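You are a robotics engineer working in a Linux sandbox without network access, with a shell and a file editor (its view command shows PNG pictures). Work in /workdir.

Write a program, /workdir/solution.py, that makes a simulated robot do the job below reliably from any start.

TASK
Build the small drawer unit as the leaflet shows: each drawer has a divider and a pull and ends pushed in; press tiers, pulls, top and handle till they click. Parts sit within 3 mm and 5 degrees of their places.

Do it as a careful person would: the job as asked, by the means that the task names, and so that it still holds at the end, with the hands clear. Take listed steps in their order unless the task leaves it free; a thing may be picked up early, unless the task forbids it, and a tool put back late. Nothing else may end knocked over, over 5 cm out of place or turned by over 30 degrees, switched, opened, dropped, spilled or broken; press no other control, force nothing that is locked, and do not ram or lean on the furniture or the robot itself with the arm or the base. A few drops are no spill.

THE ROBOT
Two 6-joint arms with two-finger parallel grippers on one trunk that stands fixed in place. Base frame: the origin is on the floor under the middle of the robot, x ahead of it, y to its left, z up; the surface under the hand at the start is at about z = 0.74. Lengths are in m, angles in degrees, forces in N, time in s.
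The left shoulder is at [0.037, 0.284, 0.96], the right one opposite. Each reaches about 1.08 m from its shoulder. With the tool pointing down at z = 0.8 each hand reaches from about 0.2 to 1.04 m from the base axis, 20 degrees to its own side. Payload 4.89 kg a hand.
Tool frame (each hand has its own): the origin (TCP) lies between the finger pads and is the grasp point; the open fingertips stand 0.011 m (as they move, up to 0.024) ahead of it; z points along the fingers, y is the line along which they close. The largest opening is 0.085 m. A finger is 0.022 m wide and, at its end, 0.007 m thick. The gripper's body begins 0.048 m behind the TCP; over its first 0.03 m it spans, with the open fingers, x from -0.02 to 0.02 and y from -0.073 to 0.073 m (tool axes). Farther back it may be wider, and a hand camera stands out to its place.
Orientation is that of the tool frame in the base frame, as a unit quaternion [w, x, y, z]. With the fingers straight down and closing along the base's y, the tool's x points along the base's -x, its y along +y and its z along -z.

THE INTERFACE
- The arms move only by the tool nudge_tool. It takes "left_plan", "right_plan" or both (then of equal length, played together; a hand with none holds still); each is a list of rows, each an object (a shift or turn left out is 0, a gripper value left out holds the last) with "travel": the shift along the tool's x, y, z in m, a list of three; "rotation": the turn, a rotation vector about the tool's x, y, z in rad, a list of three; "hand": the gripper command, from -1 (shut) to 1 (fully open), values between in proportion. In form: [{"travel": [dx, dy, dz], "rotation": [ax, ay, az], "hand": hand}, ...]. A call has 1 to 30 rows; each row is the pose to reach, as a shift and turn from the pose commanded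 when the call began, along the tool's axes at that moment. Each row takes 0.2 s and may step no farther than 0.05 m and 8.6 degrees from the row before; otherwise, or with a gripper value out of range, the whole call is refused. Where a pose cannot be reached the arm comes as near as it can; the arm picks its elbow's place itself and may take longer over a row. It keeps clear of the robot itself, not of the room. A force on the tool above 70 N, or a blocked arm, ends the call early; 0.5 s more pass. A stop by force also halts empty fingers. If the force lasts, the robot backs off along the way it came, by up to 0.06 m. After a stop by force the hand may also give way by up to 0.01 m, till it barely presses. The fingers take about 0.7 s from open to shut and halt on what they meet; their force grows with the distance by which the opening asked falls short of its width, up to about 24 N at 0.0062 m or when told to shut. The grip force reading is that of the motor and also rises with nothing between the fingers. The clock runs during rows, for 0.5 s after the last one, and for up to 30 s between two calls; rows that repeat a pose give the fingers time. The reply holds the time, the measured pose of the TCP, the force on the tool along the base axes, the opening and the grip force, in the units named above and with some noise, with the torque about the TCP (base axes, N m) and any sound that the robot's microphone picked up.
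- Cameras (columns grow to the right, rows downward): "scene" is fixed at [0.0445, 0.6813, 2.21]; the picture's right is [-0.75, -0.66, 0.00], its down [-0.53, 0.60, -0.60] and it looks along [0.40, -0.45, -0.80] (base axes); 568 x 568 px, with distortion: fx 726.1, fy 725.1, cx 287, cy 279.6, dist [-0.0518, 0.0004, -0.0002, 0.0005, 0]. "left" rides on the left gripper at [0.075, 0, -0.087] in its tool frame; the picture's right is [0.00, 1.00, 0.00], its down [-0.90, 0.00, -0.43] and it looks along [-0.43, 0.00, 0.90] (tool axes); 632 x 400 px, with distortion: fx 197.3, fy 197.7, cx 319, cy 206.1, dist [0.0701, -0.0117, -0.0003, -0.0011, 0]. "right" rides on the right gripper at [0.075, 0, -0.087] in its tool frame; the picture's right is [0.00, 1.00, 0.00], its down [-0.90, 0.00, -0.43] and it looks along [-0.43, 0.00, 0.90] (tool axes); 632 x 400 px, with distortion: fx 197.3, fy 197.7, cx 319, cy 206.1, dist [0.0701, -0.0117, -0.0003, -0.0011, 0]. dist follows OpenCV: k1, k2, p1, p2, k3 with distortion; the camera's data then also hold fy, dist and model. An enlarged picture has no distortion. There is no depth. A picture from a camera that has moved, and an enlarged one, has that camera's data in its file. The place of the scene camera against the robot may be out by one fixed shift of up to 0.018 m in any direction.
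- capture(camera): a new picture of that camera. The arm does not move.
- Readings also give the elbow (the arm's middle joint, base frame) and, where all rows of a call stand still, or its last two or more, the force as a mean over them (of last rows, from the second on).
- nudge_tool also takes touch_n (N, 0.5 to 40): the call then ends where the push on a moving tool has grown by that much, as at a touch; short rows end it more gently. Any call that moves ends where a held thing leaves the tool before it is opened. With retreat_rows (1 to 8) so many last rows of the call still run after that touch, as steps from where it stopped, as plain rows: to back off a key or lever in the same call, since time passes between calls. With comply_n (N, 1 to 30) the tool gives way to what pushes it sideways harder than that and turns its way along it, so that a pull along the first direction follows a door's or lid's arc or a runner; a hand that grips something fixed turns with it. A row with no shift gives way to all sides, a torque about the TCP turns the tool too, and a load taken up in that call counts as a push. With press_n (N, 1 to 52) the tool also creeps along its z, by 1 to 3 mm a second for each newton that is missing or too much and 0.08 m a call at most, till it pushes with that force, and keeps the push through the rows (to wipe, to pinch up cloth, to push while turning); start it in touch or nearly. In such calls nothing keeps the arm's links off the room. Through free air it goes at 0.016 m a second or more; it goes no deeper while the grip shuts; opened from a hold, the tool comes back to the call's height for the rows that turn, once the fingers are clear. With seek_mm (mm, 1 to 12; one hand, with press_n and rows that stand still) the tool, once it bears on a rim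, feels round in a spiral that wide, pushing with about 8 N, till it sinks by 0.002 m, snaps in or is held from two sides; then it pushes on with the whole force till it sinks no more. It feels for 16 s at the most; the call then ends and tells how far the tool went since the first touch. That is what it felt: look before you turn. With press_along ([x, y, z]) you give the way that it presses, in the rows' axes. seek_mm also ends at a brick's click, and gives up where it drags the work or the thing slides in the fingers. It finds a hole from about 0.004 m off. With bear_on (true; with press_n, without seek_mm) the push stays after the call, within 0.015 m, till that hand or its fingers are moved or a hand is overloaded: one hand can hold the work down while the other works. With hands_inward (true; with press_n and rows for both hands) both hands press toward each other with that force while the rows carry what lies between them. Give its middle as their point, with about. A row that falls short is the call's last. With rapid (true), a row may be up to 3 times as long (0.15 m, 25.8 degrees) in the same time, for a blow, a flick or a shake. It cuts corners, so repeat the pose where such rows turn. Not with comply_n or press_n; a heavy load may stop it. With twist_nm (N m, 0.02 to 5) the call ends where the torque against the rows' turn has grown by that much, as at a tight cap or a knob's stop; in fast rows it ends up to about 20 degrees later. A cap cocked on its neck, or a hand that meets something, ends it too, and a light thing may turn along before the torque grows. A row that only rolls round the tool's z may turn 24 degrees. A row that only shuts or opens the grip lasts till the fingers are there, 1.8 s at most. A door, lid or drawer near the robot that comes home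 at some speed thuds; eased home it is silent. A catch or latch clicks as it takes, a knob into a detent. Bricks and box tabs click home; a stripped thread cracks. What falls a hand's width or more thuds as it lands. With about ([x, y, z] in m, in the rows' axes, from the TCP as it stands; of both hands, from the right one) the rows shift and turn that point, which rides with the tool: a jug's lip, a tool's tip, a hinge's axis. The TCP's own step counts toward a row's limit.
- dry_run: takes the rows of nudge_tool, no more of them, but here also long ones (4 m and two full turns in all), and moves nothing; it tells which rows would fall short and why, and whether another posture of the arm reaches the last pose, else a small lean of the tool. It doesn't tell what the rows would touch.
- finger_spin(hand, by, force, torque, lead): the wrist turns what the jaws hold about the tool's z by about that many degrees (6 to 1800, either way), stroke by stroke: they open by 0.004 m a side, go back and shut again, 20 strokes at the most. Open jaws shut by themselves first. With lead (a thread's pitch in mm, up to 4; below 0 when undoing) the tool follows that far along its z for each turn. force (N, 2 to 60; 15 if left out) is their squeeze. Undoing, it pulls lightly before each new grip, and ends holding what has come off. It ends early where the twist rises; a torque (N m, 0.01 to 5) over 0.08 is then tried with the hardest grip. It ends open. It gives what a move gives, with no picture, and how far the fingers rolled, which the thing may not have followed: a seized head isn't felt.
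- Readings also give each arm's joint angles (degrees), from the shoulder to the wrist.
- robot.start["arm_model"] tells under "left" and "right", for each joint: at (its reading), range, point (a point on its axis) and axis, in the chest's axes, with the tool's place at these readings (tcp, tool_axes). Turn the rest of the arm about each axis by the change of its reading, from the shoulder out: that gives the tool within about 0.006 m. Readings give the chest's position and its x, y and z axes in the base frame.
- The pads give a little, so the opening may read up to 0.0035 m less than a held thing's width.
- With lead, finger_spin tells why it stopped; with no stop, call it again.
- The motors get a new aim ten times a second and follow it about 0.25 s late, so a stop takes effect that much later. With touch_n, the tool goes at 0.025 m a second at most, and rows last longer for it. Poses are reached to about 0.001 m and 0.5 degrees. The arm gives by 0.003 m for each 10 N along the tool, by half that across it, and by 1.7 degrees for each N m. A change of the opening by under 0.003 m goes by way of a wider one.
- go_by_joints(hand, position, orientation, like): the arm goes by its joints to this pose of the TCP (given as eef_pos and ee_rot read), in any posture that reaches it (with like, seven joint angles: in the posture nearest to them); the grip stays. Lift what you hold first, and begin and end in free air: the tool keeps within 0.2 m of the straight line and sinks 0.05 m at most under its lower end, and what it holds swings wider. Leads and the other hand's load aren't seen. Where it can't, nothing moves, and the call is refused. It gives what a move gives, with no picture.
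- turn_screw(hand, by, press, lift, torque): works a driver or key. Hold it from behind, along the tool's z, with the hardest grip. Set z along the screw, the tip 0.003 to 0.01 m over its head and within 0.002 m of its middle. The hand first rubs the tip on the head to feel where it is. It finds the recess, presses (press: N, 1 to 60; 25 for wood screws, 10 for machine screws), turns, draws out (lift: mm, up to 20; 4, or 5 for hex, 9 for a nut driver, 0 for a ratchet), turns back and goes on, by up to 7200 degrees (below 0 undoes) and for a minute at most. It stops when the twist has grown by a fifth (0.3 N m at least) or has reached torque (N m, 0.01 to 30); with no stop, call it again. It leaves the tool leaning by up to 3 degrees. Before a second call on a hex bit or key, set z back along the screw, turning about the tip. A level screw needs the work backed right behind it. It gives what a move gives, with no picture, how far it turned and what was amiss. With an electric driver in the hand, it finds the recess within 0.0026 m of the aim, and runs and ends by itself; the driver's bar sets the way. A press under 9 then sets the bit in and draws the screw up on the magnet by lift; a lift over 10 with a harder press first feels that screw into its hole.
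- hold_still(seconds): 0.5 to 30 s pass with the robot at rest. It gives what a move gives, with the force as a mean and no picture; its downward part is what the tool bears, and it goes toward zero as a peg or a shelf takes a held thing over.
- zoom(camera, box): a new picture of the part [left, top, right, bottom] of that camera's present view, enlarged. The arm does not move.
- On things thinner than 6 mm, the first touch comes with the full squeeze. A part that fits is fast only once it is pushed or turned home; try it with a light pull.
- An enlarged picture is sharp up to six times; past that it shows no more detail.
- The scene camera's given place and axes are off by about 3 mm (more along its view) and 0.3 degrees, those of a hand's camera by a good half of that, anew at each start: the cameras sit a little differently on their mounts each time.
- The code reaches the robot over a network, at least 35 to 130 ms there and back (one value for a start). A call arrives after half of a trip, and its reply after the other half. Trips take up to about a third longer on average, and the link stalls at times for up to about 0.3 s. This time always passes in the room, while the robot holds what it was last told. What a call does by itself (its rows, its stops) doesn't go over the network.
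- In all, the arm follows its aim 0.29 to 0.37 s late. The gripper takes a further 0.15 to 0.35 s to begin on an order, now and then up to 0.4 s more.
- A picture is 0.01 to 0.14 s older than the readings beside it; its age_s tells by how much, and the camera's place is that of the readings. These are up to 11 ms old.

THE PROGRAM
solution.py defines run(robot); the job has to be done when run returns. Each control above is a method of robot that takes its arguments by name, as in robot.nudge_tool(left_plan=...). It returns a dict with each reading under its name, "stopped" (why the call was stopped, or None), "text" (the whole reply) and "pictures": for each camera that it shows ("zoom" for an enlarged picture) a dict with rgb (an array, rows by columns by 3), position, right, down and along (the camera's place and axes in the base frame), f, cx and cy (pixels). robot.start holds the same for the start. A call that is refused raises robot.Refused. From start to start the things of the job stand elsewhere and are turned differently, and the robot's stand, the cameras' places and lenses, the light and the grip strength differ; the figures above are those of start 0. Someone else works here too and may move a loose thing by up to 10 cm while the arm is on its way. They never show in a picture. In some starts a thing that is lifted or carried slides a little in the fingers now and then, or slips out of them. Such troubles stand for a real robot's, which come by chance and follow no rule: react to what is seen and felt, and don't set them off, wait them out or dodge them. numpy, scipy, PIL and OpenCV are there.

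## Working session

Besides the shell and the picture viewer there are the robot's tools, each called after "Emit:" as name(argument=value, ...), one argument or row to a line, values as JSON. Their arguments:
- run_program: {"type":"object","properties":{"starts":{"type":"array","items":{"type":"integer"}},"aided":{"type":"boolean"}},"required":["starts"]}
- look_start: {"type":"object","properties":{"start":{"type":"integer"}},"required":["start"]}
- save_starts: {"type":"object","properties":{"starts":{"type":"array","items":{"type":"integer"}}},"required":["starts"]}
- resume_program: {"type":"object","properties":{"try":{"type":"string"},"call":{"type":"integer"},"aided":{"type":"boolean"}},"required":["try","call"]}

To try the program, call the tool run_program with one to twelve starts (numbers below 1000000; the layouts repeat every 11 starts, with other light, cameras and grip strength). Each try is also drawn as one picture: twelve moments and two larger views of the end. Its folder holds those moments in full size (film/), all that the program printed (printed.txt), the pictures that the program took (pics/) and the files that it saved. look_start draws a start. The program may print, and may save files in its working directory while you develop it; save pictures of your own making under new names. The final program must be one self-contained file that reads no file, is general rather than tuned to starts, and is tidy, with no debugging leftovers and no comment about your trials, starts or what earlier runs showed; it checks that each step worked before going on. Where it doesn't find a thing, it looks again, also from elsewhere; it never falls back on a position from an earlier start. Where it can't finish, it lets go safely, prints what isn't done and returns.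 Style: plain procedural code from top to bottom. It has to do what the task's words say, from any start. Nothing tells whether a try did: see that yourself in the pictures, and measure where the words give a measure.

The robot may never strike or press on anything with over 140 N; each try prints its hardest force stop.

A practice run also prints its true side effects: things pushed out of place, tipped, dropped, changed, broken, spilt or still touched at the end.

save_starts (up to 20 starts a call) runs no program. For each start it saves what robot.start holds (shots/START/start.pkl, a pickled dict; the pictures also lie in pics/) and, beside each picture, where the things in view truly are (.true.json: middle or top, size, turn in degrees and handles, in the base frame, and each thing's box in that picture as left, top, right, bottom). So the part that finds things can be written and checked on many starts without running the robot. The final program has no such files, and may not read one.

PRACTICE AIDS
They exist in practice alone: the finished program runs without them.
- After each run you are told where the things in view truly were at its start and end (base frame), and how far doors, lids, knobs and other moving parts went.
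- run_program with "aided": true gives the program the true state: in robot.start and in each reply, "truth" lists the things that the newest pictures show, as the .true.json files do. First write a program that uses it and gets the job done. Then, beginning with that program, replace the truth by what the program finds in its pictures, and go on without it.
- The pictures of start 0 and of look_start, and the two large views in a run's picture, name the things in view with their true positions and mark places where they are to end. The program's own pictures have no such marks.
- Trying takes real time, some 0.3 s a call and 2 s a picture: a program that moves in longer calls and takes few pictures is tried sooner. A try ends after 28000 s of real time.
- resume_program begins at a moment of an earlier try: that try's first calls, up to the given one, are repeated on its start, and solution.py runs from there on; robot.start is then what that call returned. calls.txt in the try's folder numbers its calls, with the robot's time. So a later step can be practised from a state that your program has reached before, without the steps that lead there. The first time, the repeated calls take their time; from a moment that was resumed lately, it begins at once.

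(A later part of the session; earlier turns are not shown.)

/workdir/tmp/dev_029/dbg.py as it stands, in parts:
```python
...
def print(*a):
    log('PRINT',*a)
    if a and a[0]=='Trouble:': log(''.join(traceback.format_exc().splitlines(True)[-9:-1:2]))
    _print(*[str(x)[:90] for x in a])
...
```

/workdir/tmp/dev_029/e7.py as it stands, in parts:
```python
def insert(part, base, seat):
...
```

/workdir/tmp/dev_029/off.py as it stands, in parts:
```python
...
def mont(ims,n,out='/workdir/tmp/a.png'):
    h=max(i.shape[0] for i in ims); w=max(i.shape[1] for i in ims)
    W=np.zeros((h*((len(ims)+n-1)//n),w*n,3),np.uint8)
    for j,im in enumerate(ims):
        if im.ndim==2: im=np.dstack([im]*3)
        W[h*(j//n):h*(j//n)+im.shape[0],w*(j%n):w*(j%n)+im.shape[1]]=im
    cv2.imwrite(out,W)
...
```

Emit:
run_program(
  starts=[39,40,41,42,43,44,45,46,47,48,49,50],
)

```text
start 39: the program ran to its end; ended at 896 s after 392 calls; force stops 0; side effects: none; picture: runs/029_start39/film.png
truly, at the start (base frame, m): grey tier middle [0.883, -0.127, 0.765], turned -99.0 degrees; frosted drawer middle [0.708, -0.289, 0.758], turned -81.0 degrees; drawer divider middle [0.838, 0.203, 0.761], turned -80.0 degrees; frosted drawer middle [0.851, -0.435, 0.758], turned 81.0 degrees; drawer divider middle [0.873, 0.209, 0.761], turned -80.0 degrees; frosted drawer middle [0.923, -0.285, 0.758], turned -93.0 degrees; drawer divider middle [0.907, 0.215, 0.761], turned -80.0 degrees; purple tier middle [0.715, 0.07, 0.765], turned 73.0 degrees; yellow tier middle [0.702, -0.115, 0.765], turned 61.0 degrees; top tray middle [0.953, 0.031, 0.748], turned -95.0 degrees; carry handle middle [0.944, 0.221, 0.767], turned -80.0 degrees; drawer pull middle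 [0.996, -0.368, 0.749], turned 169.0 degrees; drawer pull middle [0.722, -0.445, 0.749], turned -28.0 degrees; drawer pull middle [0.661, -0.384, 0.749], turned 141.0 degrees; boxwood sprig middle [0.667, 0.387, 0.771], turned -90.0 degrees; boxwood sprig middle [0.721, 0.387, 0.771], turned -90.0 degrees
truly, at the end (base frame, m): grey tier middle [0.748, 0.036, 0.765], turned -88.0 degrees; frosted drawer middle [0.747, 0.037, 0.805], turned -88.0 degrees; drawer divider middle [0.759, 0.037, 0.849], turned -88.0 degrees; frosted drawer middle [0.747, 0.036, 0.849], turned -88.0 degrees; drawer divider middle [0.758, 0.037, 0.761], turned -88.0 degrees; frosted drawer middle [0.747, 0.036, 0.761], turned -88.0 degrees; drawer divider middle [0.759, 0.037, 0.805], turned -88.0 degrees; purple tier middle [0.748, 0.036, 0.809], turned -88.0 degrees; yellow tier middle [0.748, 0.036, 0.853], turned -88.0 degrees; top tray middle [0.748, 0.036, 0.881], turned -88.0 degrees; carry handle middle [0.748, 0.036, 0.897], turned -88.0 degrees; drawer pull middle [0.677, 0.034, 0.859], turned -89.0 degrees; drawer pull middle [0.677, 0.034, 0.814], turned -88.0 degrees; drawer pull middle [0.677, 0.034, 0.77], turned -88.0 degrees; boxwood sprig middle [0.667, 0.387, 0.771], turned -90.0 degrees; yellow grass sprig middle [0.667, 0.453, 0.771], turned -90.0 degrees
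Trouble: the purple tier is not where it was
Trouble: the left hand was stopped on its way: stopped in row 14 (left hand): the held thing left the tool; the commanded pose is now the measured one
Trouble: the divider 1 could not be lifted
Done.

start 40: the program ran to its end; ended at 1077 s after 456 calls; force stops 0; side effects: none; picture: runs/029_start40/film.png
truly, at the start (base frame, m): grey tier middle [0.868, -0.141, 0.765], turned -90.0 degrees; frosted drawer middle [0.702, -0.116, 0.758], turned 92.0 degrees; drawer divider middle [0.866, 0.197, 0.761], turned -75.0 degrees; frosted drawer middle [0.699, -0.423, 0.758], turned -100.0 degrees; drawer divider middle [0.9, 0.206, 0.761], turned -75.0 degrees; frosted drawer middle [0.872, -0.3, 0.758], turned 84.0 degrees; drawer divider middle [0.934, 0.215, 0.761], turned -75.0 degrees; purple tier middle [0.709, 0.198, 0.765], turned -94.0 degrees; yellow tier middle [0.728, 0.04, 0.765], turned -86.0 degrees; top tray middle [0.908, 0.035, 0.748], turned 32.0 degrees; carry handle middle [0.969, 0.225, 0.767], turned -75.0 degrees; drawer pull middle [0.921, -0.388, 0.749], turned -170.0 degrees; drawer pull middle [0.715, -0.331, 0.749], turned -167.0 degrees; drawer pull middle [1.001, -0.216, 0.749], turned -104.0 degrees; boxwood sprig middle [0.667, 0.387, 0.771], turned -90.0 degrees; boxwood sprig middle [0.721, 0.387, 0.771], turned -90.0 degrees
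truly, at the end (base frame, m): grey tier middle [0.751, -0.001, 0.765], turned -90.0 degrees; frosted drawer middle [0.75, -0.001, 0.805], turned -90.0 degrees; drawer divider middle [0.761, -0.001, 0.849], turned -90.0 degrees; frosted drawer middle [0.749, -0.001, 0.761], turned -90.0 degrees; drawer divider middle [0.761, 0.0, 0.761], turned -90.0 degrees; frosted drawer middle [0.75, -0.001, 0.849], turned -90.0 degrees; drawer divider middle [0.761, -0.001, 0.805], turned -90.0 degrees; purple tier middle [0.751, -0.001, 0.809], turned -90.0 degrees; yellow tier middle [0.751, -0.001, 0.853], turned -90.0 degrees; top tray middle [0.751, -0.001, 0.881], turned 90.0 degrees; carry handle middle [0.751, -0.001, 0.897], turned -90.0 degrees; drawer pull middle [0.68, -0.001, 0.814], turned -91.0 degrees; drawer pull middle [0.679, 0.0, 0.77], turned -90.0 degrees; drawer pull middle [0.68, 0.0, 0.859], turned -91.0 degrees; boxwood sprig middle [0.667, 0.387, 0.771], turned -90.0 degrees; yellow grass sprig middle [0.667, 0.453, 0.771], turned -90.0 degrees
Trouble: the divider 1 does not go onto its seat
Trouble: the left hand was stopped on its way: the arm fell short
Trouble: no divider is to be seen
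Done.

start 41: the program ran to its end; ended at 729 s after 322 calls; force stops 0; side effects: none; picture: runs/029_start41/film.png
truly, at the start (base frame, m): grey tier middle [0.896, -0.17, 0.765], turned -91.0 degrees; frosted drawer middle [0.737, -0.243, 0.758], turned 80.0 degrees; drawer divider middle [0.865, 0.135, 0.761], turned -99.0 degrees; frosted drawer middle [0.713, -0.485, 0.758], turned 174.0 degrees; drawer divider middle [0.9, 0.13, 0.761], turned -99.0 degrees; frosted drawer middle [0.952, -0.324, 0.758], turned 8.0 degrees; drawer divider middle [0.934, 0.124, 0.761], turned -99.0 degrees; purple tier middle [0.742, 0.206, 0.765], turned 113.0 degrees; yellow tier middle [0.754, -0.026, 0.765], turned 80.0 degrees; top tray middle [1.015, -0.015, 0.748], turned -5.0 degrees; carry handle middle [0.971, 0.119, 0.767], turned -99.0 degrees; drawer pull middle [0.875, -0.47, 0.749], turned 69.0 degrees; drawer pull middle [0.886, -0.524, 0.749], turned -125.0 degrees; drawer pull middle [0.85, -0.368, 0.749], turned 53.0 degrees; thumb nut middle [0.717, 0.57, 0.75], turned -180.0 degrees; yellow grass sprig middle [0.717, 0.403, 0.771], turned -90.0 degrees
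truly, at the end (base frame, m): grey tier middle [0.798, -0.005, 0.765], turned -90.0 degrees; frosted drawer middle [0.797, -0.005, 0.805], turned -90.0 degrees; frosted drawer middle [0.796, -0.005, 0.761], turned -90.0 degrees; frosted drawer middle [0.797, -0.005, 0.849], turned -90.0 degrees; purple tier middle [0.798, -0.005, 0.809], turned -90.0 degrees; yellow tier middle [0.798, -0.005, 0.853], turned -90.0 degrees; top tray middle [0.798, -0.005, 0.881], turned 90.0 degrees; carry handle middle [0.798, -0.005, 0.897], turned -90.0 degrees; drawer pull middle [0.727, -0.004, 0.814], turned -90.0 degrees; drawer pull middle [0.726, -0.005, 0.77], turned -90.0 degrees; drawer pull middle [0.727, -0.005, 0.859], turned -90.0 degrees; yellow grass sprig middle [0.717, 0.403, 0.771], turned -90.0 degrees; boxwood sprig middle [0.717, 0.337, 0.771], turned -90.0 degrees; purple flower sprig middle [0.771, 0.403, 0.771], turned -90.0 degrees; boxwood sprig middle [0.771, 0.337, 0.771], turned -90.0 degrees; white flower sprig middle [0.825, 0.403, 0.771], turned -90.0 degrees
Trouble: the right hand was stopped on its way: stopped in row 19 (right hand): the held thing left the tool; the commanded pose is now the measured one
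Done.

start 42: the program ran to its end; ended at 798 s after 354 calls; force stops 0; side effects: none; picture: runs/029_start42/film.png
truly, at the start (base frame, m): grey tier middle [0.873, -0.124, 0.765], turned -85.0 degrees; frosted drawer middle [0.668, -0.256, 0.758], turned 174.0 degrees; drawer divider middle [0.81, 0.227, 0.761], turned -79.0 degrees; frosted drawer middle [0.775, -0.413, 0.758], turned -114.0 degrees; drawer divider middle [0.844, 0.233, 0.761], turned -79.0 degrees; frosted drawer middle [0.947, -0.266, 0.758], turned -93.0 degrees; drawer divider middle [0.879, 0.24, 0.761], turned -79.0 degrees; purple tier middle [0.678, 0.179, 0.765], turned 26.0 degrees; yellow tier middle [0.688, -0.097, 0.765], turned 4.0 degrees; top tray middle [0.867, 0.05, 0.748], turned -151.0 degrees; carry handle middle [0.924, 0.238, 0.776], turned -100.0 degrees; drawer pull middle [1.123, -0.372, 0.749], turned 34.0 degrees; drawer pull middle [0.972, -0.399, 0.749], turned 47.0 degrees; drawer pull middle [0.844, -0.3, 0.749], turned -72.0 degrees; boxwood sprig middle [0.667, 0.387, 0.771], turned -90.0 degrees; boxwood sprig middle [0.721, 0.387, 0.771], turned -90.0 degrees
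truly, at the end (base frame, m): grey tier middle [0.738, -0.042, 0.765], turned -90.0 degrees; frosted drawer middle [0.737, -0.042, 0.849], turned -90.0 degrees; drawer divider middle [0.749, -0.041, 0.805], turned -90.0 degrees; frosted drawer middle [0.737, -0.042, 0.805], turned -90.0 degrees; drawer divider middle [0.749, -0.042, 0.849], turned -90.0 degrees; frosted drawer middle [0.737, -0.041, 0.761], turned -90.0 degrees; drawer divider middle [0.749, -0.041, 0.761], turned -90.0 degrees; purple tier middle [0.738, -0.042, 0.809], turned -90.0 degrees; yellow tier middle [0.738, -0.042, 0.853], turned -90.0 degrees; top tray middle [0.738, -0.042, 0.881], turned -90.0 degrees; carry handle middle [0.738, -0.042, 0.897], turned -90.0 degrees; drawer pull middle [0.667, -0.042, 0.859], turned -90.0 degrees; drawer pull middle [0.667, -0.042, 0.814], turned -90.0 degrees; drawer pull middle [0.667, -0.041, 0.77], turned -90.0 degrees; boxwood sprig middle [0.667, 0.387, 0.771], turned -90.0 degrees; yellow grass sprig middle [0.667, 0.453, 0.771], turned -90.0 degrees
Trouble: the drawer 1 is not where it was
Done.

start 43: the program ran to its end; ended at 763 s after 342 calls; force stops 0; side effects: none; picture: runs/029_start43/film.png
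truly, at the start (base frame, m): grey tier middle [0.866, -0.099, 0.765], turned -98.0 degrees; frosted drawer middle [0.69, -0.251, 0.758], turned -84.0 degrees; drawer divider middle [0.83, 0.212, 0.761], turned -95.0 degrees; frosted drawer middle [0.745, -0.392, 0.758], turned -168.0 degrees; drawer divider middle [0.865, 0.209, 0.761], turned -95.0 degrees; frosted drawer middle [0.903, -0.292, 0.758], turned 147.0 degrees; drawer divider middle [0.9, 0.206, 0.761], turned -95.0 degrees; purple tier middle [0.7, 0.127, 0.765], turned 111.0 degrees; yellow tier middle [0.69, -0.045, 0.765], turned 83.0 degrees; top tray middle [0.873, 0.062, 0.748], turned -95.0 degrees; carry handle middle [0.937, 0.203, 0.767], turned -95.0 degrees; drawer pull middle [0.693, -0.159, 0.749], turned 168.0 degrees; drawer pull middle [0.93, -0.433, 0.749], turned 172.0 degrees; drawer pull middle [1.024, -0.471, 0.749], turned -156.0 degrees; boxwood sprig middle [0.667, 0.387, 0.771], turned -90.0 degrees; boxwood sprig middle [0.721, 0.387, 0.771], turned -90.0 degrees
truly, at the end (base frame, m): grey tier middle [0.728, -0.044, 0.765], turned -89.0 degrees; frosted drawer middle [0.726, -0.044, 0.761], turned -89.0 degrees; drawer divider middle [0.738, -0.044, 0.761], turned -89.0 degrees; frosted drawer middle [0.727, -0.044, 0.805], turned -89.0 degrees; drawer divider middle [0.739, -0.044, 0.805], turned -89.0 degrees; frosted drawer middle [0.727, -0.044, 0.849], turned -89.0 degrees; drawer divider middle [0.738, -0.043, 0.849], turned -89.0 degrees; purple tier middle [0.728, -0.044, 0.809], turned -89.0 degrees; yellow tier middle [0.728, -0.044, 0.853], turned -89.0 degrees; top tray middle [0.728, -0.044, 0.881], turned -89.0 degrees; carry handle middle [0.728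, -0.044, 0.897], turned -89.0 degrees; drawer pull middle [0.657, -0.045, 0.859], turned -89.0 degrees; drawer pull middle [0.657, -0.045, 0.77], turned -89.0 degrees; drawer pull middle [0.657, -0.045, 0.814], turned -89.0 degrees; boxwood sprig middle [0.667, 0.387, 0.771], turned -90.0 degrees; yellow grass sprig middle [0.667, 0.453, 0.771], turned -90.0 degrees
Trouble: the divider 3 could not be lifted
Done.

start 44: the program ran to its end; ended at 630 s after 293 calls; force stops 0; side effects: none; picture: runs/029_start44/film.png
truly, at the start (base frame, m): grey tier middle [0.856, -0.133, 0.765], turned 89.0 degrees; frosted drawer middle [0.709, -0.208, 0.758], turned -89.0 degrees; drawer divider middle [0.822, 0.253, 0.761], turned -94.0 degrees; frosted drawer middle [0.731, -0.409, 0.758], turned -36.0 degrees; drawer divider middle [0.857, 0.25, 0.761], turned -94.0 degrees; frosted drawer middle [0.885, -0.324, 0.758], turned 175.0 degrees; drawer divider middle [0.892, 0.248, 0.761], turned -94.0 degrees; purple tier middle [0.699, 0.245, 0.765], turned 116.0 degrees; yellow tier middle [0.687, -0.035, 0.765], turned -18.0 degrees; top tray middle [0.879, 0.099, 0.748], turned 98.0 degrees; carry handle middle [0.929, 0.245, 0.767], turned -94.0 degrees; drawer pull middle [0.955, -0.478, 0.749], turned -18.0 degrees; drawer pull middle [0.968, -0.369, 0.749], turned -72.0 degrees; drawer pull middle [1.016, -0.222, 0.749], turned -178.0 degrees; boxwood sprig middle [0.667, 0.387, 0.771], turned -90.0 degrees; boxwood sprig middle [0.721, 0.387, 0.771], turned -90.0 degrees
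truly, at the end (base frame, m): grey tier middle [0.749, -0.024, 0.765], turned -90.0 degrees; frosted drawer middle [0.748, -0.024, 0.761], turned -90.0 degrees; drawer divider middle [0.76, -0.023, 0.849], turned -90.0 degrees; frosted drawer middle [0.748, -0.024, 0.849], turned -90.0 degrees; drawer divider middle [0.76, -0.023, 0.805], turned -90.0 degrees; frosted drawer middle [0.748, -0.023, 0.805], turned -90.0 degrees; drawer divider middle [0.76, -0.025, 0.761], turned -90.0 degrees; purple tier middle [0.749, -0.024, 0.809], turned -90.0 degrees; yellow tier middle [0.749, -0.024, 0.853], turned -90.0 degrees; top tray middle [0.749, -0.024, 0.881], turned 90.0 degrees; carry handle middle [0.749, -0.024, 0.897], turned -89.0 degrees; drawer pull middle [0.678, -0.024, 0.77], turned -90.0 degrees; drawer pull middle [0.678, -0.024, 0.814], turned -90.0 degrees; drawer pull middle [0.678, -0.024, 0.859], turned -89.0 degrees; boxwood sprig middle [0.667, 0.387, 0.771], turned -90.0 degrees; yellow grass sprig middle [0.667, 0.453, 0.771], turned -90.0 degrees
Done.

start 45: the program ran to its end; ended at 733 s after 337 calls; force stops 0; side effects: none; picture: runs/029_start45/film.png
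truly, at the start (base frame, m): grey tier middle [0.909, -0.115, 0.765], turned -79.0 degrees; frosted drawer middle [0.718, -0.18, 0.758], turned -161.0 degrees; drawer divider middle [0.855, 0.232, 0.761], turned -76.0 degrees; frosted drawer middle [0.71, -0.41, 0.758], turned 78.0 degrees; drawer divider middle [0.889, 0.24, 0.761], turned -76.0 degrees; frosted drawer middle [0.934, -0.249, 0.758], turned -87.0 degrees; drawer divider middle [0.923, 0.249, 0.761], turned -76.0 degrees; purple tier middle [0.719, 0.232, 0.765], turned -52.0 degrees; yellow tier middle [0.711, 0.026, 0.765], turned -32.0 degrees; top tray middle [0.908, 0.062, 0.748], turned 25.0 degrees; carry handle middle [0.959, 0.257, 0.767], turned -76.0 degrees; drawer pull middle [0.923, -0.393, 0.749], turned 91.0 degrees; drawer pull middle [0.863, -0.435, 0.749], turned 165.0 degrees; drawer pull middle [0.991, -0.393, 0.749], turned -9.0 degrees; boxwood sprig middle [0.667, 0.387, 0.771], turned -90.0 degrees; boxwood sprig middle [0.721, 0.387, 0.771], turned -90.0 degrees
truly, at the end (base frame, m): grey tier middle [0.75, -0.03, 0.765], turned -90.0 degrees; frosted drawer middle [0.749, -0.031, 0.849], turned -90.0 degrees; drawer divider middle [0.76, -0.03, 0.761], turned -90.0 degrees; frosted drawer middle [0.748, -0.029, 0.805], turned -90.0 degrees; drawer divider middle [0.76, -0.029, 0.805], turned -90.0 degrees; frosted drawer middle [0.748, -0.03, 0.761], turned -90.0 degrees; drawer divider middle [0.761, -0.031, 0.849], turned -90.0 degrees; purple tier middle [0.75, -0.03, 0.809], turned -90.0 degrees; yellow tier middle [0.75, -0.03, 0.853], turned -91.0 degrees; top tray middle [0.75, -0.03, 0.881], turned 89.0 degrees; carry handle middle [0.75, -0.03, 0.897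], turned -90.0 degrees; drawer pull middle [0.678, -0.029, 0.814], turned -90.0 degrees; drawer pull middle [0.678, -0.03, 0.77], turned -90.0 degrees; drawer pull middle [0.679, -0.03, 0.859], turned -90.0 degrees; boxwood sprig middle [0.667, 0.387, 0.771], turned -90.0 degrees; yellow grass sprig middle [0.667, 0.453, 0.771], turned -90.0 degrees
Trouble: the drawer 1 is not where it was
Done.

start 46: the program ran to its end; ended at 1161 s after 496 calls; force stops 0; side effects: none; picture: runs/029_start46/film.png
truly, at the start (base frame, m): grey tier middle [0.803, -0.102, 0.765], turned 172.0 degrees; frosted drawer middle [0.752, -0.294, 0.758], turned 40.0 degrees; drawer divider middle [0.868, 0.234, 0.761], turned -83.0 degrees; frosted drawer middle [0.752, -0.448, 0.758], turned -74.0 degrees; drawer divider middle [0.903, 0.238, 0.761], turned -83.0 degrees; frosted drawer middle [0.964, -0.106, 0.758], turned 113.0 degrees; drawer divider middle [0.937, 0.242, 0.761], turned -83.0 degrees; purple tier middle [0.748, 0.268, 0.765], turned -168.0 degrees; yellow tier middle [0.778, 0.097, 0.765], turned -86.0 degrees; top tray middle [0.989, 0.061, 0.748], turned -100.0 degrees; carry handle middle [0.974, 0.247, 0.767], turned -83.0 degrees; drawer pull middle [0.879, -0.226, 0.749], turned 53.0 degrees; drawer pull middle [0.96, -0.258, 0.749], turned 125.0 degrees; drawer pull middle [0.866, -0.311, 0.749], turned 149.0 degrees; boxwood sprig middle [0.717, 0.387, 0.771], turned -90.0 degrees; boxwood sprig middle [0.771, 0.387, 0.771], turned -90.0 degrees
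truly, at the end (base frame, m): grey tier middle [0.799, -0.043, 0.765], turned -91.0 degrees; frosted drawer middle [0.797, -0.043, 0.805], turned -90.0 degrees; drawer divider middle [0.809, -0.043, 0.761], turned -91.0 degrees; frosted drawer middle [0.797, -0.043, 0.761], turned -91.0 degrees; drawer divider middle [0.809, -0.043, 0.805], turned -90.0 degrees; frosted drawer middle [0.798, -0.044, 0.849], turned -90.0 degrees; drawer divider middle [0.809, -0.044, 0.849], turned 90.0 degrees; purple tier middle [0.799, -0.043, 0.809], turned -91.0 degrees; yellow tier middle [0.799, -0.043, 0.853], turned -91.0 degrees; top tray middle [0.799, -0.043, 0.881], turned -91.0 degrees; carry handle middle [0.799, -0.043, 0.897], turned 89.0 degrees; drawer pull middle [0.727, -0.042, 0.814], turned -91.0 degrees; drawer pull middle [0.728, -0.043, 0.859], turned -90.0 degrees; drawer pull middle [0.727, -0.042, 0.77], turned -91.0 degrees; boxwood sprig middle [0.717, 0.387, 0.771], turned -90.0 degrees; yellow grass sprig middle [0.717, 0.453, 0.771], turned -90.0 degrees
Trouble: the right hand could not give way
Trouble: the left hand was stopped on its way: stopped in row 8 (left hand): the held thing left the tool; the commanded pose is now the measured one
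Trouble: the drawer 3 could not be lifted
Trouble: the left hand was stopped on its way: stopped in row 13 (left hand): the held thing left the tool; the commanded pose is now the measured one
Trouble: the hands could not part
Trouble: the left hand was stopped on its way: stopped in row 14 (left hand): the held thing left the tool; the commanded pose is now the measured one
Done.

start 47: the program ran to its end; ended at 603 s after 270 calls; force stops 0; side effects: none; picture: runs/029_start47/film.png
truly, at the start (base frame, m): grey tier middle [0.873, -0.079, 0.765], turned -99.0 degrees; frosted drawer middle [0.692, -0.123, 0.758], turned 155.0 degrees; drawer divider middle [0.822, 0.212, 0.761], turned -89.0 degrees; frosted drawer middle [0.879, -0.437, 0.758], turned 74.0 degrees; drawer divider middle [0.857, 0.213, 0.761], turned -89.0 degrees; frosted drawer middle [0.855, -0.293, 0.758], turned 87.0 degrees; drawer divider middle [0.892, 0.213, 0.761], turned -89.0 degrees; purple tier middle [0.71, 0.241, 0.765], turned 5.0 degrees; yellow tier middle [0.671, 0.056, 0.765], turned -15.0 degrees; top tray middle [0.852, 0.082, 0.748], turned 92.0 degrees; carry handle middle [0.929, 0.214, 0.767], turned -89.0 degrees; drawer pull middle [0.703, -0.417, 0.749], turned -56.0 degrees; drawer pull middle [0.726, -0.344, 0.749], turned -167.0 degrees; drawer pull middle [0.991, -0.318, 0.749], turned -114.0 degrees; boxwood sprig middle [0.667, 0.387, 0.771], turned -90.0 degrees; boxwood sprig middle [0.721, 0.387, 0.771], turned -90.0 degrees
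truly, at the end (base frame, m): grey tier middle [0.706, 0.025, 0.765], turned -90.0 degrees; frosted drawer middle [0.705, 0.026, 0.761], turned -90.0 degrees; drawer divider middle [0.717, 0.026, 0.761], turned -90.0 degrees; frosted drawer middle [0.705, 0.026, 0.849], turned -90.0 degrees; drawer divider middle [0.717, 0.026, 0.849], turned -90.0 degrees; frosted drawer middle [0.705, 0.026, 0.805], turned -90.0 degrees; drawer divider middle [0.717, 0.026, 0.805], turned -90.0 degrees; purple tier middle [0.706, 0.025, 0.809], turned -90.0 degrees; yellow tier middle [0.706, 0.025, 0.853], turned -90.0 degrees; top tray middle [0.706, 0.025, 0.881], turned 90.0 degrees; carry handle middle [0.706, 0.025, 0.897], turned -90.0 degrees; drawer pull middle [0.635, 0.026, 0.814], turned -90.0 degrees; drawer pull middle [0.635, 0.025, 0.77], turned -90.0 degrees; drawer pull middle [0.635, 0.025, 0.859], turned -89.0 degrees; boxwood sprig middle [0.667, 0.387, 0.771], turned -90.0 degrees; yellow grass sprig middle [0.667, 0.453, 0.771], turned -90.0 degrees
Done.

start 48: the program ran to its end; ended at 671 s after 312 calls; force stops 0; side effects: none; picture: runs/029_start48/film.png
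truly, at the start (base frame, m): grey tier middle [0.915, -0.143, 0.765], turned -105.0 degrees; frosted drawer middle [0.705, -0.256, 0.758], turned -28.0 degrees; drawer divider middle [0.867, 0.235, 0.761], turned -105.0 degrees; frosted drawer middle [0.777, -0.422, 0.758], turned -6.0 degrees; drawer divider middle [0.901, 0.226, 0.761], turned -105.0 degrees; frosted drawer middle [0.915, -0.284, 0.758], turned -86.0 degrees; drawer divider middle [0.935, 0.217, 0.761], turned -105.0 degrees; purple tier middle [0.698, 0.131, 0.765], turned -22.0 degrees; yellow tier middle [0.692, -0.075, 0.765], turned 39.0 degrees; top tray middle [0.895, 0.028, 0.748], turned 173.0 degrees; carry handle middle [0.981, 0.22, 0.776], turned -136.0 degrees; drawer pull middle [1.066, -0.31, 0.749], turned -92.0 degrees; drawer pull middle [0.898, -0.397, 0.749], turned 56.0 degrees; drawer pull middle [0.664, -0.466, 0.749], turned -36.0 degrees; yellow grass sprig middle [0.667, 0.453, 0.771], turned -90.0 degrees; thumb nut middle [0.667, 0.62, 0.75], turned 180.0 degrees
truly, at the end (base frame, m): grey tier middle [0.753, -0.036, 0.765], turned -92.0 degrees; frosted drawer middle [0.751, -0.036, 0.805], turned -92.0 degrees; frosted drawer middle [0.752, -0.036, 0.849], turned -92.0 degrees; frosted drawer middle [0.752, -0.035, 0.761], turned -92.0 degrees; purple tier middle [0.753, -0.036, 0.809], turned -92.0 degrees; yellow tier middle [0.753, -0.036, 0.853], turned -92.0 degrees; top tray middle [0.753, -0.036, 0.881], turned -92.0 degrees; carry handle middle [0.753, -0.036, 0.897], turned -92.0 degrees; drawer pull middle [0.682, -0.034, 0.859], turned -92.0 degrees; drawer pull middle [0.682, -0.034, 0.814], turned -92.0 degrees; drawer pull middle [0.682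, -0.033, 0.77], turned -92.0 degrees; boxwood sprig middle [0.667, 0.387, 0.771], turned -90.0 degrees; yellow grass sprig middle [0.667, 0.453, 0.771], turned -90.0 degrees; boxwood sprig middle [0.721, 0.387, 0.771], turned -90.0 degrees; purple flower sprig middle [0.721, 0.453, 0.771], turned -90.0 degrees; yellow grass sprig middle [0.775, 0.387, 0.771], turned -90.0 degrees
Done.

start 49: the program ran to its end; ended at 734 s after 316 calls; force stops 0; side effects: none; picture: runs/029_start49/film.png
truly, at the start (base frame, m): grey tier middle [0.701, -0.099, 0.765], turned -75.0 degrees; frosted drawer middle [0.689, -0.264, 0.758], turned -91.0 degrees; drawer divider middle [0.84, 0.255, 0.761], turned -109.0 degrees; frosted drawer middle [0.73, -0.409, 0.758], turned -93.0 degrees; drawer divider middle [0.874, 0.244, 0.761], turned -109.0 degrees; frosted drawer middle [0.922, -0.136, 0.758], turned -104.0 degrees; drawer divider middle [0.907, 0.232, 0.761], turned -109.0 degrees; purple tier middle [0.702, 0.262, 0.765], turned 124.0 degrees; yellow tier middle [0.711, 0.077, 0.765], turned -88.0 degrees; top tray middle [0.917, 0.053, 0.748], turned 27.0 degrees; carry handle middle [0.942, 0.22, 0.767], turned -109.0 degrees; drawer pull middle [0.857, -0.347, 0.749], turned -113.0 degrees; drawer pull middle [0.986, -0.263, 0.749], turned 68.0 degrees; drawer pull middle [0.897, -0.282, 0.749], turned -148.0 degrees; boxwood sprig middle [0.667, 0.387, 0.771], turned -90.0 degrees; boxwood sprig middle [0.721, 0.387, 0.771], turned -90.0 degrees
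truly, at the end (base frame, m): grey tier middle [0.75, -0.061, 0.765], turned -92.0 degrees; frosted drawer middle [0.749, -0.062, 0.761], turned -91.0 degrees; drawer divider middle [0.761, -0.062, 0.849], turned -92.0 degrees; frosted drawer middle [0.749, -0.061, 0.805], turned -92.0 degrees; drawer divider middle [0.761, -0.061, 0.805], turned -92.0 degrees; frosted drawer middle [0.749, -0.061, 0.849], turned -92.0 degrees; drawer divider middle [0.761, -0.062, 0.761], turned -91.0 degrees; purple tier middle [0.75, -0.061, 0.809], turned -92.0 degrees; yellow tier middle [0.75, -0.061, 0.853], turned -92.0 degrees; top tray middle [0.75, -0.061, 0.881], turned 88.0 degrees; carry handle middle [0.75, -0.061, 0.897], turned -92.0 degrees; drawer pull middle [0.679, -0.06, 0.77], turned -92.0 degrees; drawer pull middle [0.679, -0.059, 0.859], turned -92.0 degrees; drawer pull middle [0.679, -0.059, 0.814], turned -92.0 degrees; boxwood sprig middle [0.667, 0.387, 0.771], turned -90.0 degrees; yellow grass sprig middle [0.667, 0.453, 0.771], turned -90.0 degrees
Trouble: the fingers did not close on the pull 3
Done.

start 50: the program ran to its end; ended at 719 s after 333 calls; force stops 0; side effects: none; picture: runs/029_start50/film.png
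truly, at the start (base frame, m): grey tier middle [0.883, -0.127, 0.765], turned -99.0 degrees; frosted drawer middle [0.708, -0.289, 0.758], turned -81.0 degrees; drawer divider middle [0.838, 0.203, 0.761], turned -80.0 degrees; frosted drawer middle [0.851, -0.434, 0.758], turned 81.0 degrees; drawer divider middle [0.873, 0.209, 0.761], turned -80.0 degrees; frosted drawer middle [0.923, -0.284, 0.758], turned -93.0 degrees; drawer divider middle [0.907, 0.215, 0.761], turned -80.0 degrees; purple tier middle [0.715, 0.07, 0.765], turned 73.0 degrees; yellow tier middle [0.702, -0.114, 0.765], turned 61.0 degrees; top tray middle [0.953, 0.031, 0.748], turned -95.0 degrees; carry handle middle [0.944, 0.221, 0.767], turned -80.0 degrees; drawer pull middle [0.996, -0.367, 0.749], turned 169.0 degrees; drawer pull middle [0.722, -0.445, 0.749], turned -28.0 degrees; drawer pull middle [0.661, -0.384, 0.749], turned 141.0 degrees; boxwood sprig middle [0.667, 0.387, 0.771], turned -90.0 degrees; beech parts holder middle [0.893, 0.212, 0.748], turned -80.0 degrees
truly, at the end (base frame, m): grey tier middle [0.749, 0.035, 0.765], turned -90.0 degrees; frosted drawer middle [0.748, 0.035, 0.805], turned -90.0 degrees; drawer divider middle [0.76, 0.035, 0.805], turned -90.0 degrees; frosted drawer middle [0.748, 0.036, 0.849], turned -90.0 degrees; drawer divider middle [0.76, 0.036, 0.849], turned -90.0 degrees; frosted drawer middle [0.748, 0.036, 0.761], turned -90.0 degrees; drawer divider middle [0.76, 0.037, 0.761], turned -90.0 degrees; purple tier middle [0.749, 0.035, 0.809], turned -90.0 degrees; yellow tier middle [0.749, 0.035, 0.853], turned -90.0 degrees; top tray middle [0.749, 0.035, 0.881], turned -90.0 degrees; carry handle middle [0.749, 0.035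, 0.897], turned -90.0 degrees; drawer pull middle [0.678, 0.036, 0.859], turned -90.0 degrees; drawer pull middle [0.678, 0.037, 0.77], turned -90.0 degrees; drawer pull middle [0.678, 0.035, 0.814], turned -90.0 degrees; boxwood sprig middle [0.667, 0.387, 0.771], turned -90.0 degrees; yellow grass sprig middle [0.667, 0.453, 0.771], turned -90.0 degrees
Trouble: the yellow tier is not where it was
Trouble: the yellow tier could not be lifted
Done.
```

```bash
cd /workdir && md5sum solution.py && ls runs/029_start41 && ls runs/029_start41/pics | head -8 && ls runs/029_start41/pics | wc -l && head -5 runs/029_start41/calls.txt | cut -c1-300 && ls runs/029_start41/film
```

```text
606c5ca445c2f3e98d6cc6838e7ff0ad  solution.py
calls.txt
film
film.png
pics
printed.txt
solution.py
000_left.json
000_left.png
000_right.json
000_right.png
000_scene.json
000_scene.png
002_zoom.json
002_zoom.png
214
1 3.1 s nudge_tool
2 3.2 s zoom
3 3.3 s zoom
4 5.0 s nudge_tool
5 5.1 s zoom
00_0s.png
01_89s.png
02_108s.png
03_137s.png
04_177s.png
05_213s.png
06_269s.png
07_319s.png
08_405s.png
09_506s.png
10_598s.png
11_729s.png
```

View /workdir/runs/029_start41/film.png

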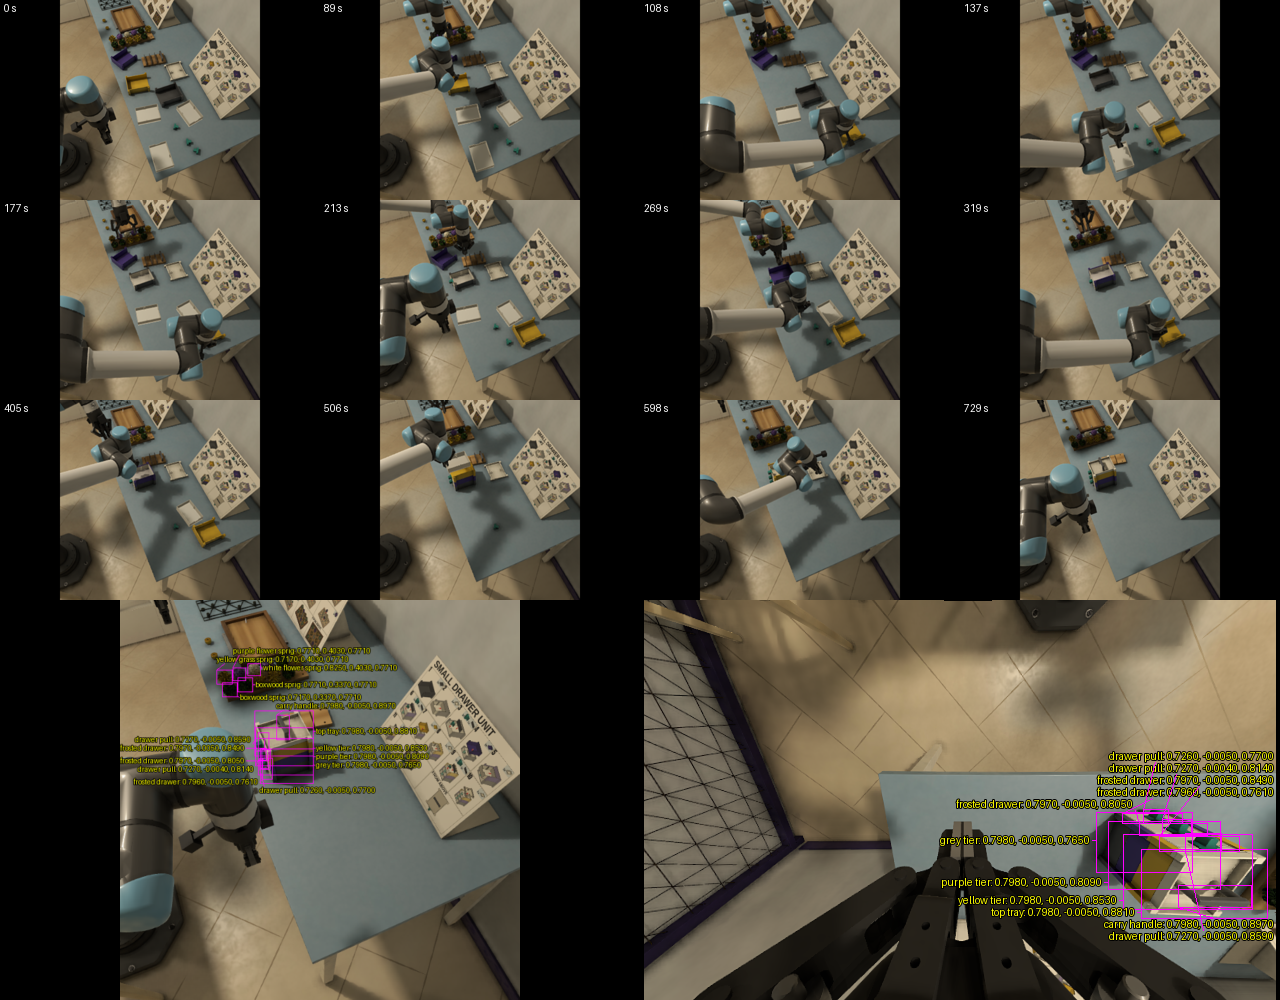

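```bash
cd /workdir && cat > tmp/v2.py <<'E'
# montage of a run's zoom pictures between two calls: run:a:b[:every]
import sys,glob,cv2,numpy as np
sys.path.insert(0,'dev')
from off import mont
ims=[]; W=int(sys.argv[1]); n=int(sys.argv[2])
for a in sys.argv[3:]:
    d,*r=a.split(':')
    fs=sorted(glob.glob(f'runs/{d}/pics/*_zoom.png'),key=lambda f:int(f.split('/')[-1].split('_')[0]))
    for f in fs:
        c=int(f.split('/')[-1].split('_')[0])
        if (len(r)==1 and str(c) in r[0].split(',')) or (len(r)==2 and int(r[0])<=c<=int(r[1])):
            im=cv2.resize((255*(cv2.imread(f)/255.)**.7).astype(np.uint8),(W,W*400//632),interpolation=cv2.INTER_AREA); cv2.putText(im,'%s %d'%(d[-2:],c),(3,14),0,.5,(0,0,255),2); ims.append(im)
mont(ims,n); print(len(ims))
E
python tmp/v2.py 200 10 029_start41:22:322
```

```text
82
```

View /workdir/tmp/a.png

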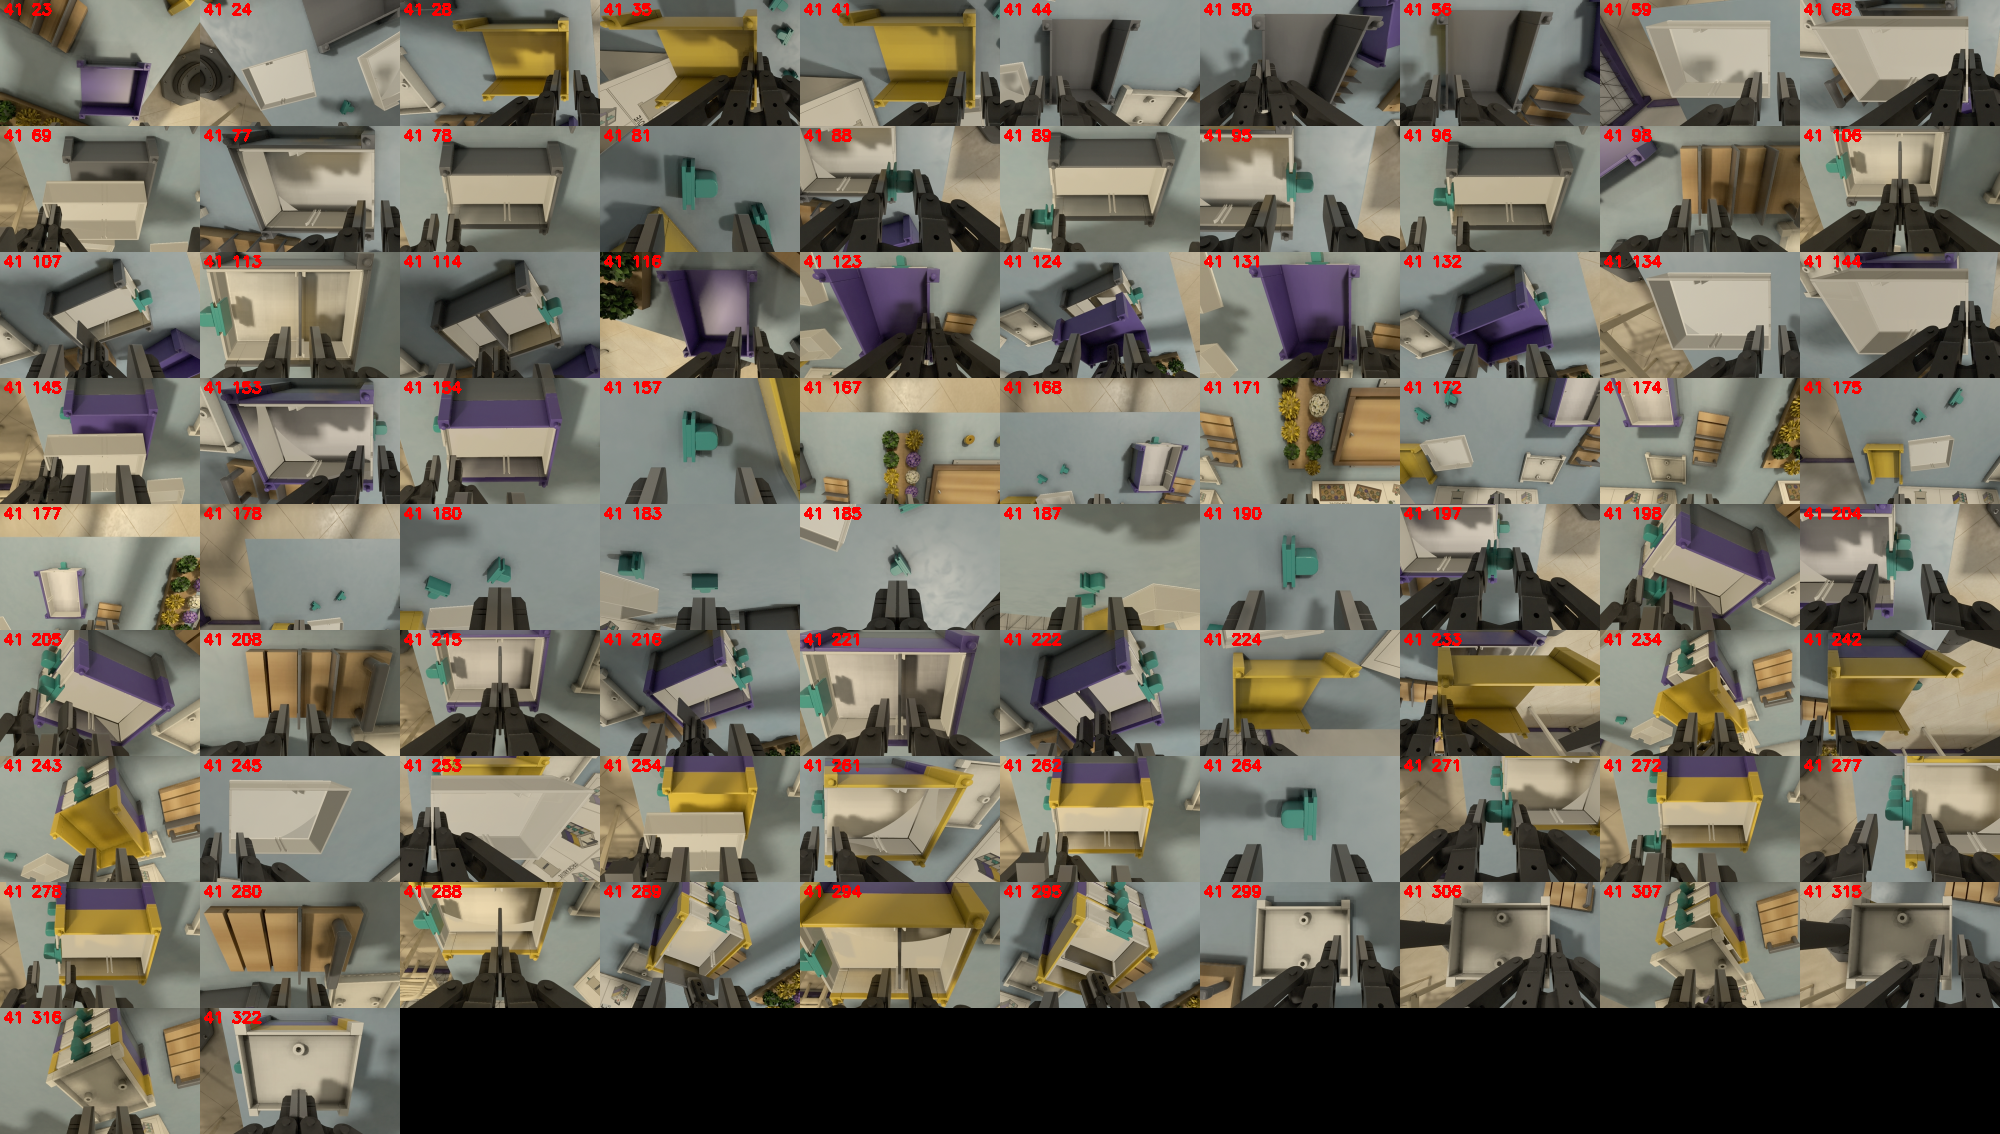

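```bash
cd /workdir && python tmp/v2.py 200 10 029_start48:22:400 && cp tmp/a.png tmp/b.png && python tmp/v2.py 560 3 029_start41:113,221,294 029_start41:114,222,295
```

```text
85
6
```

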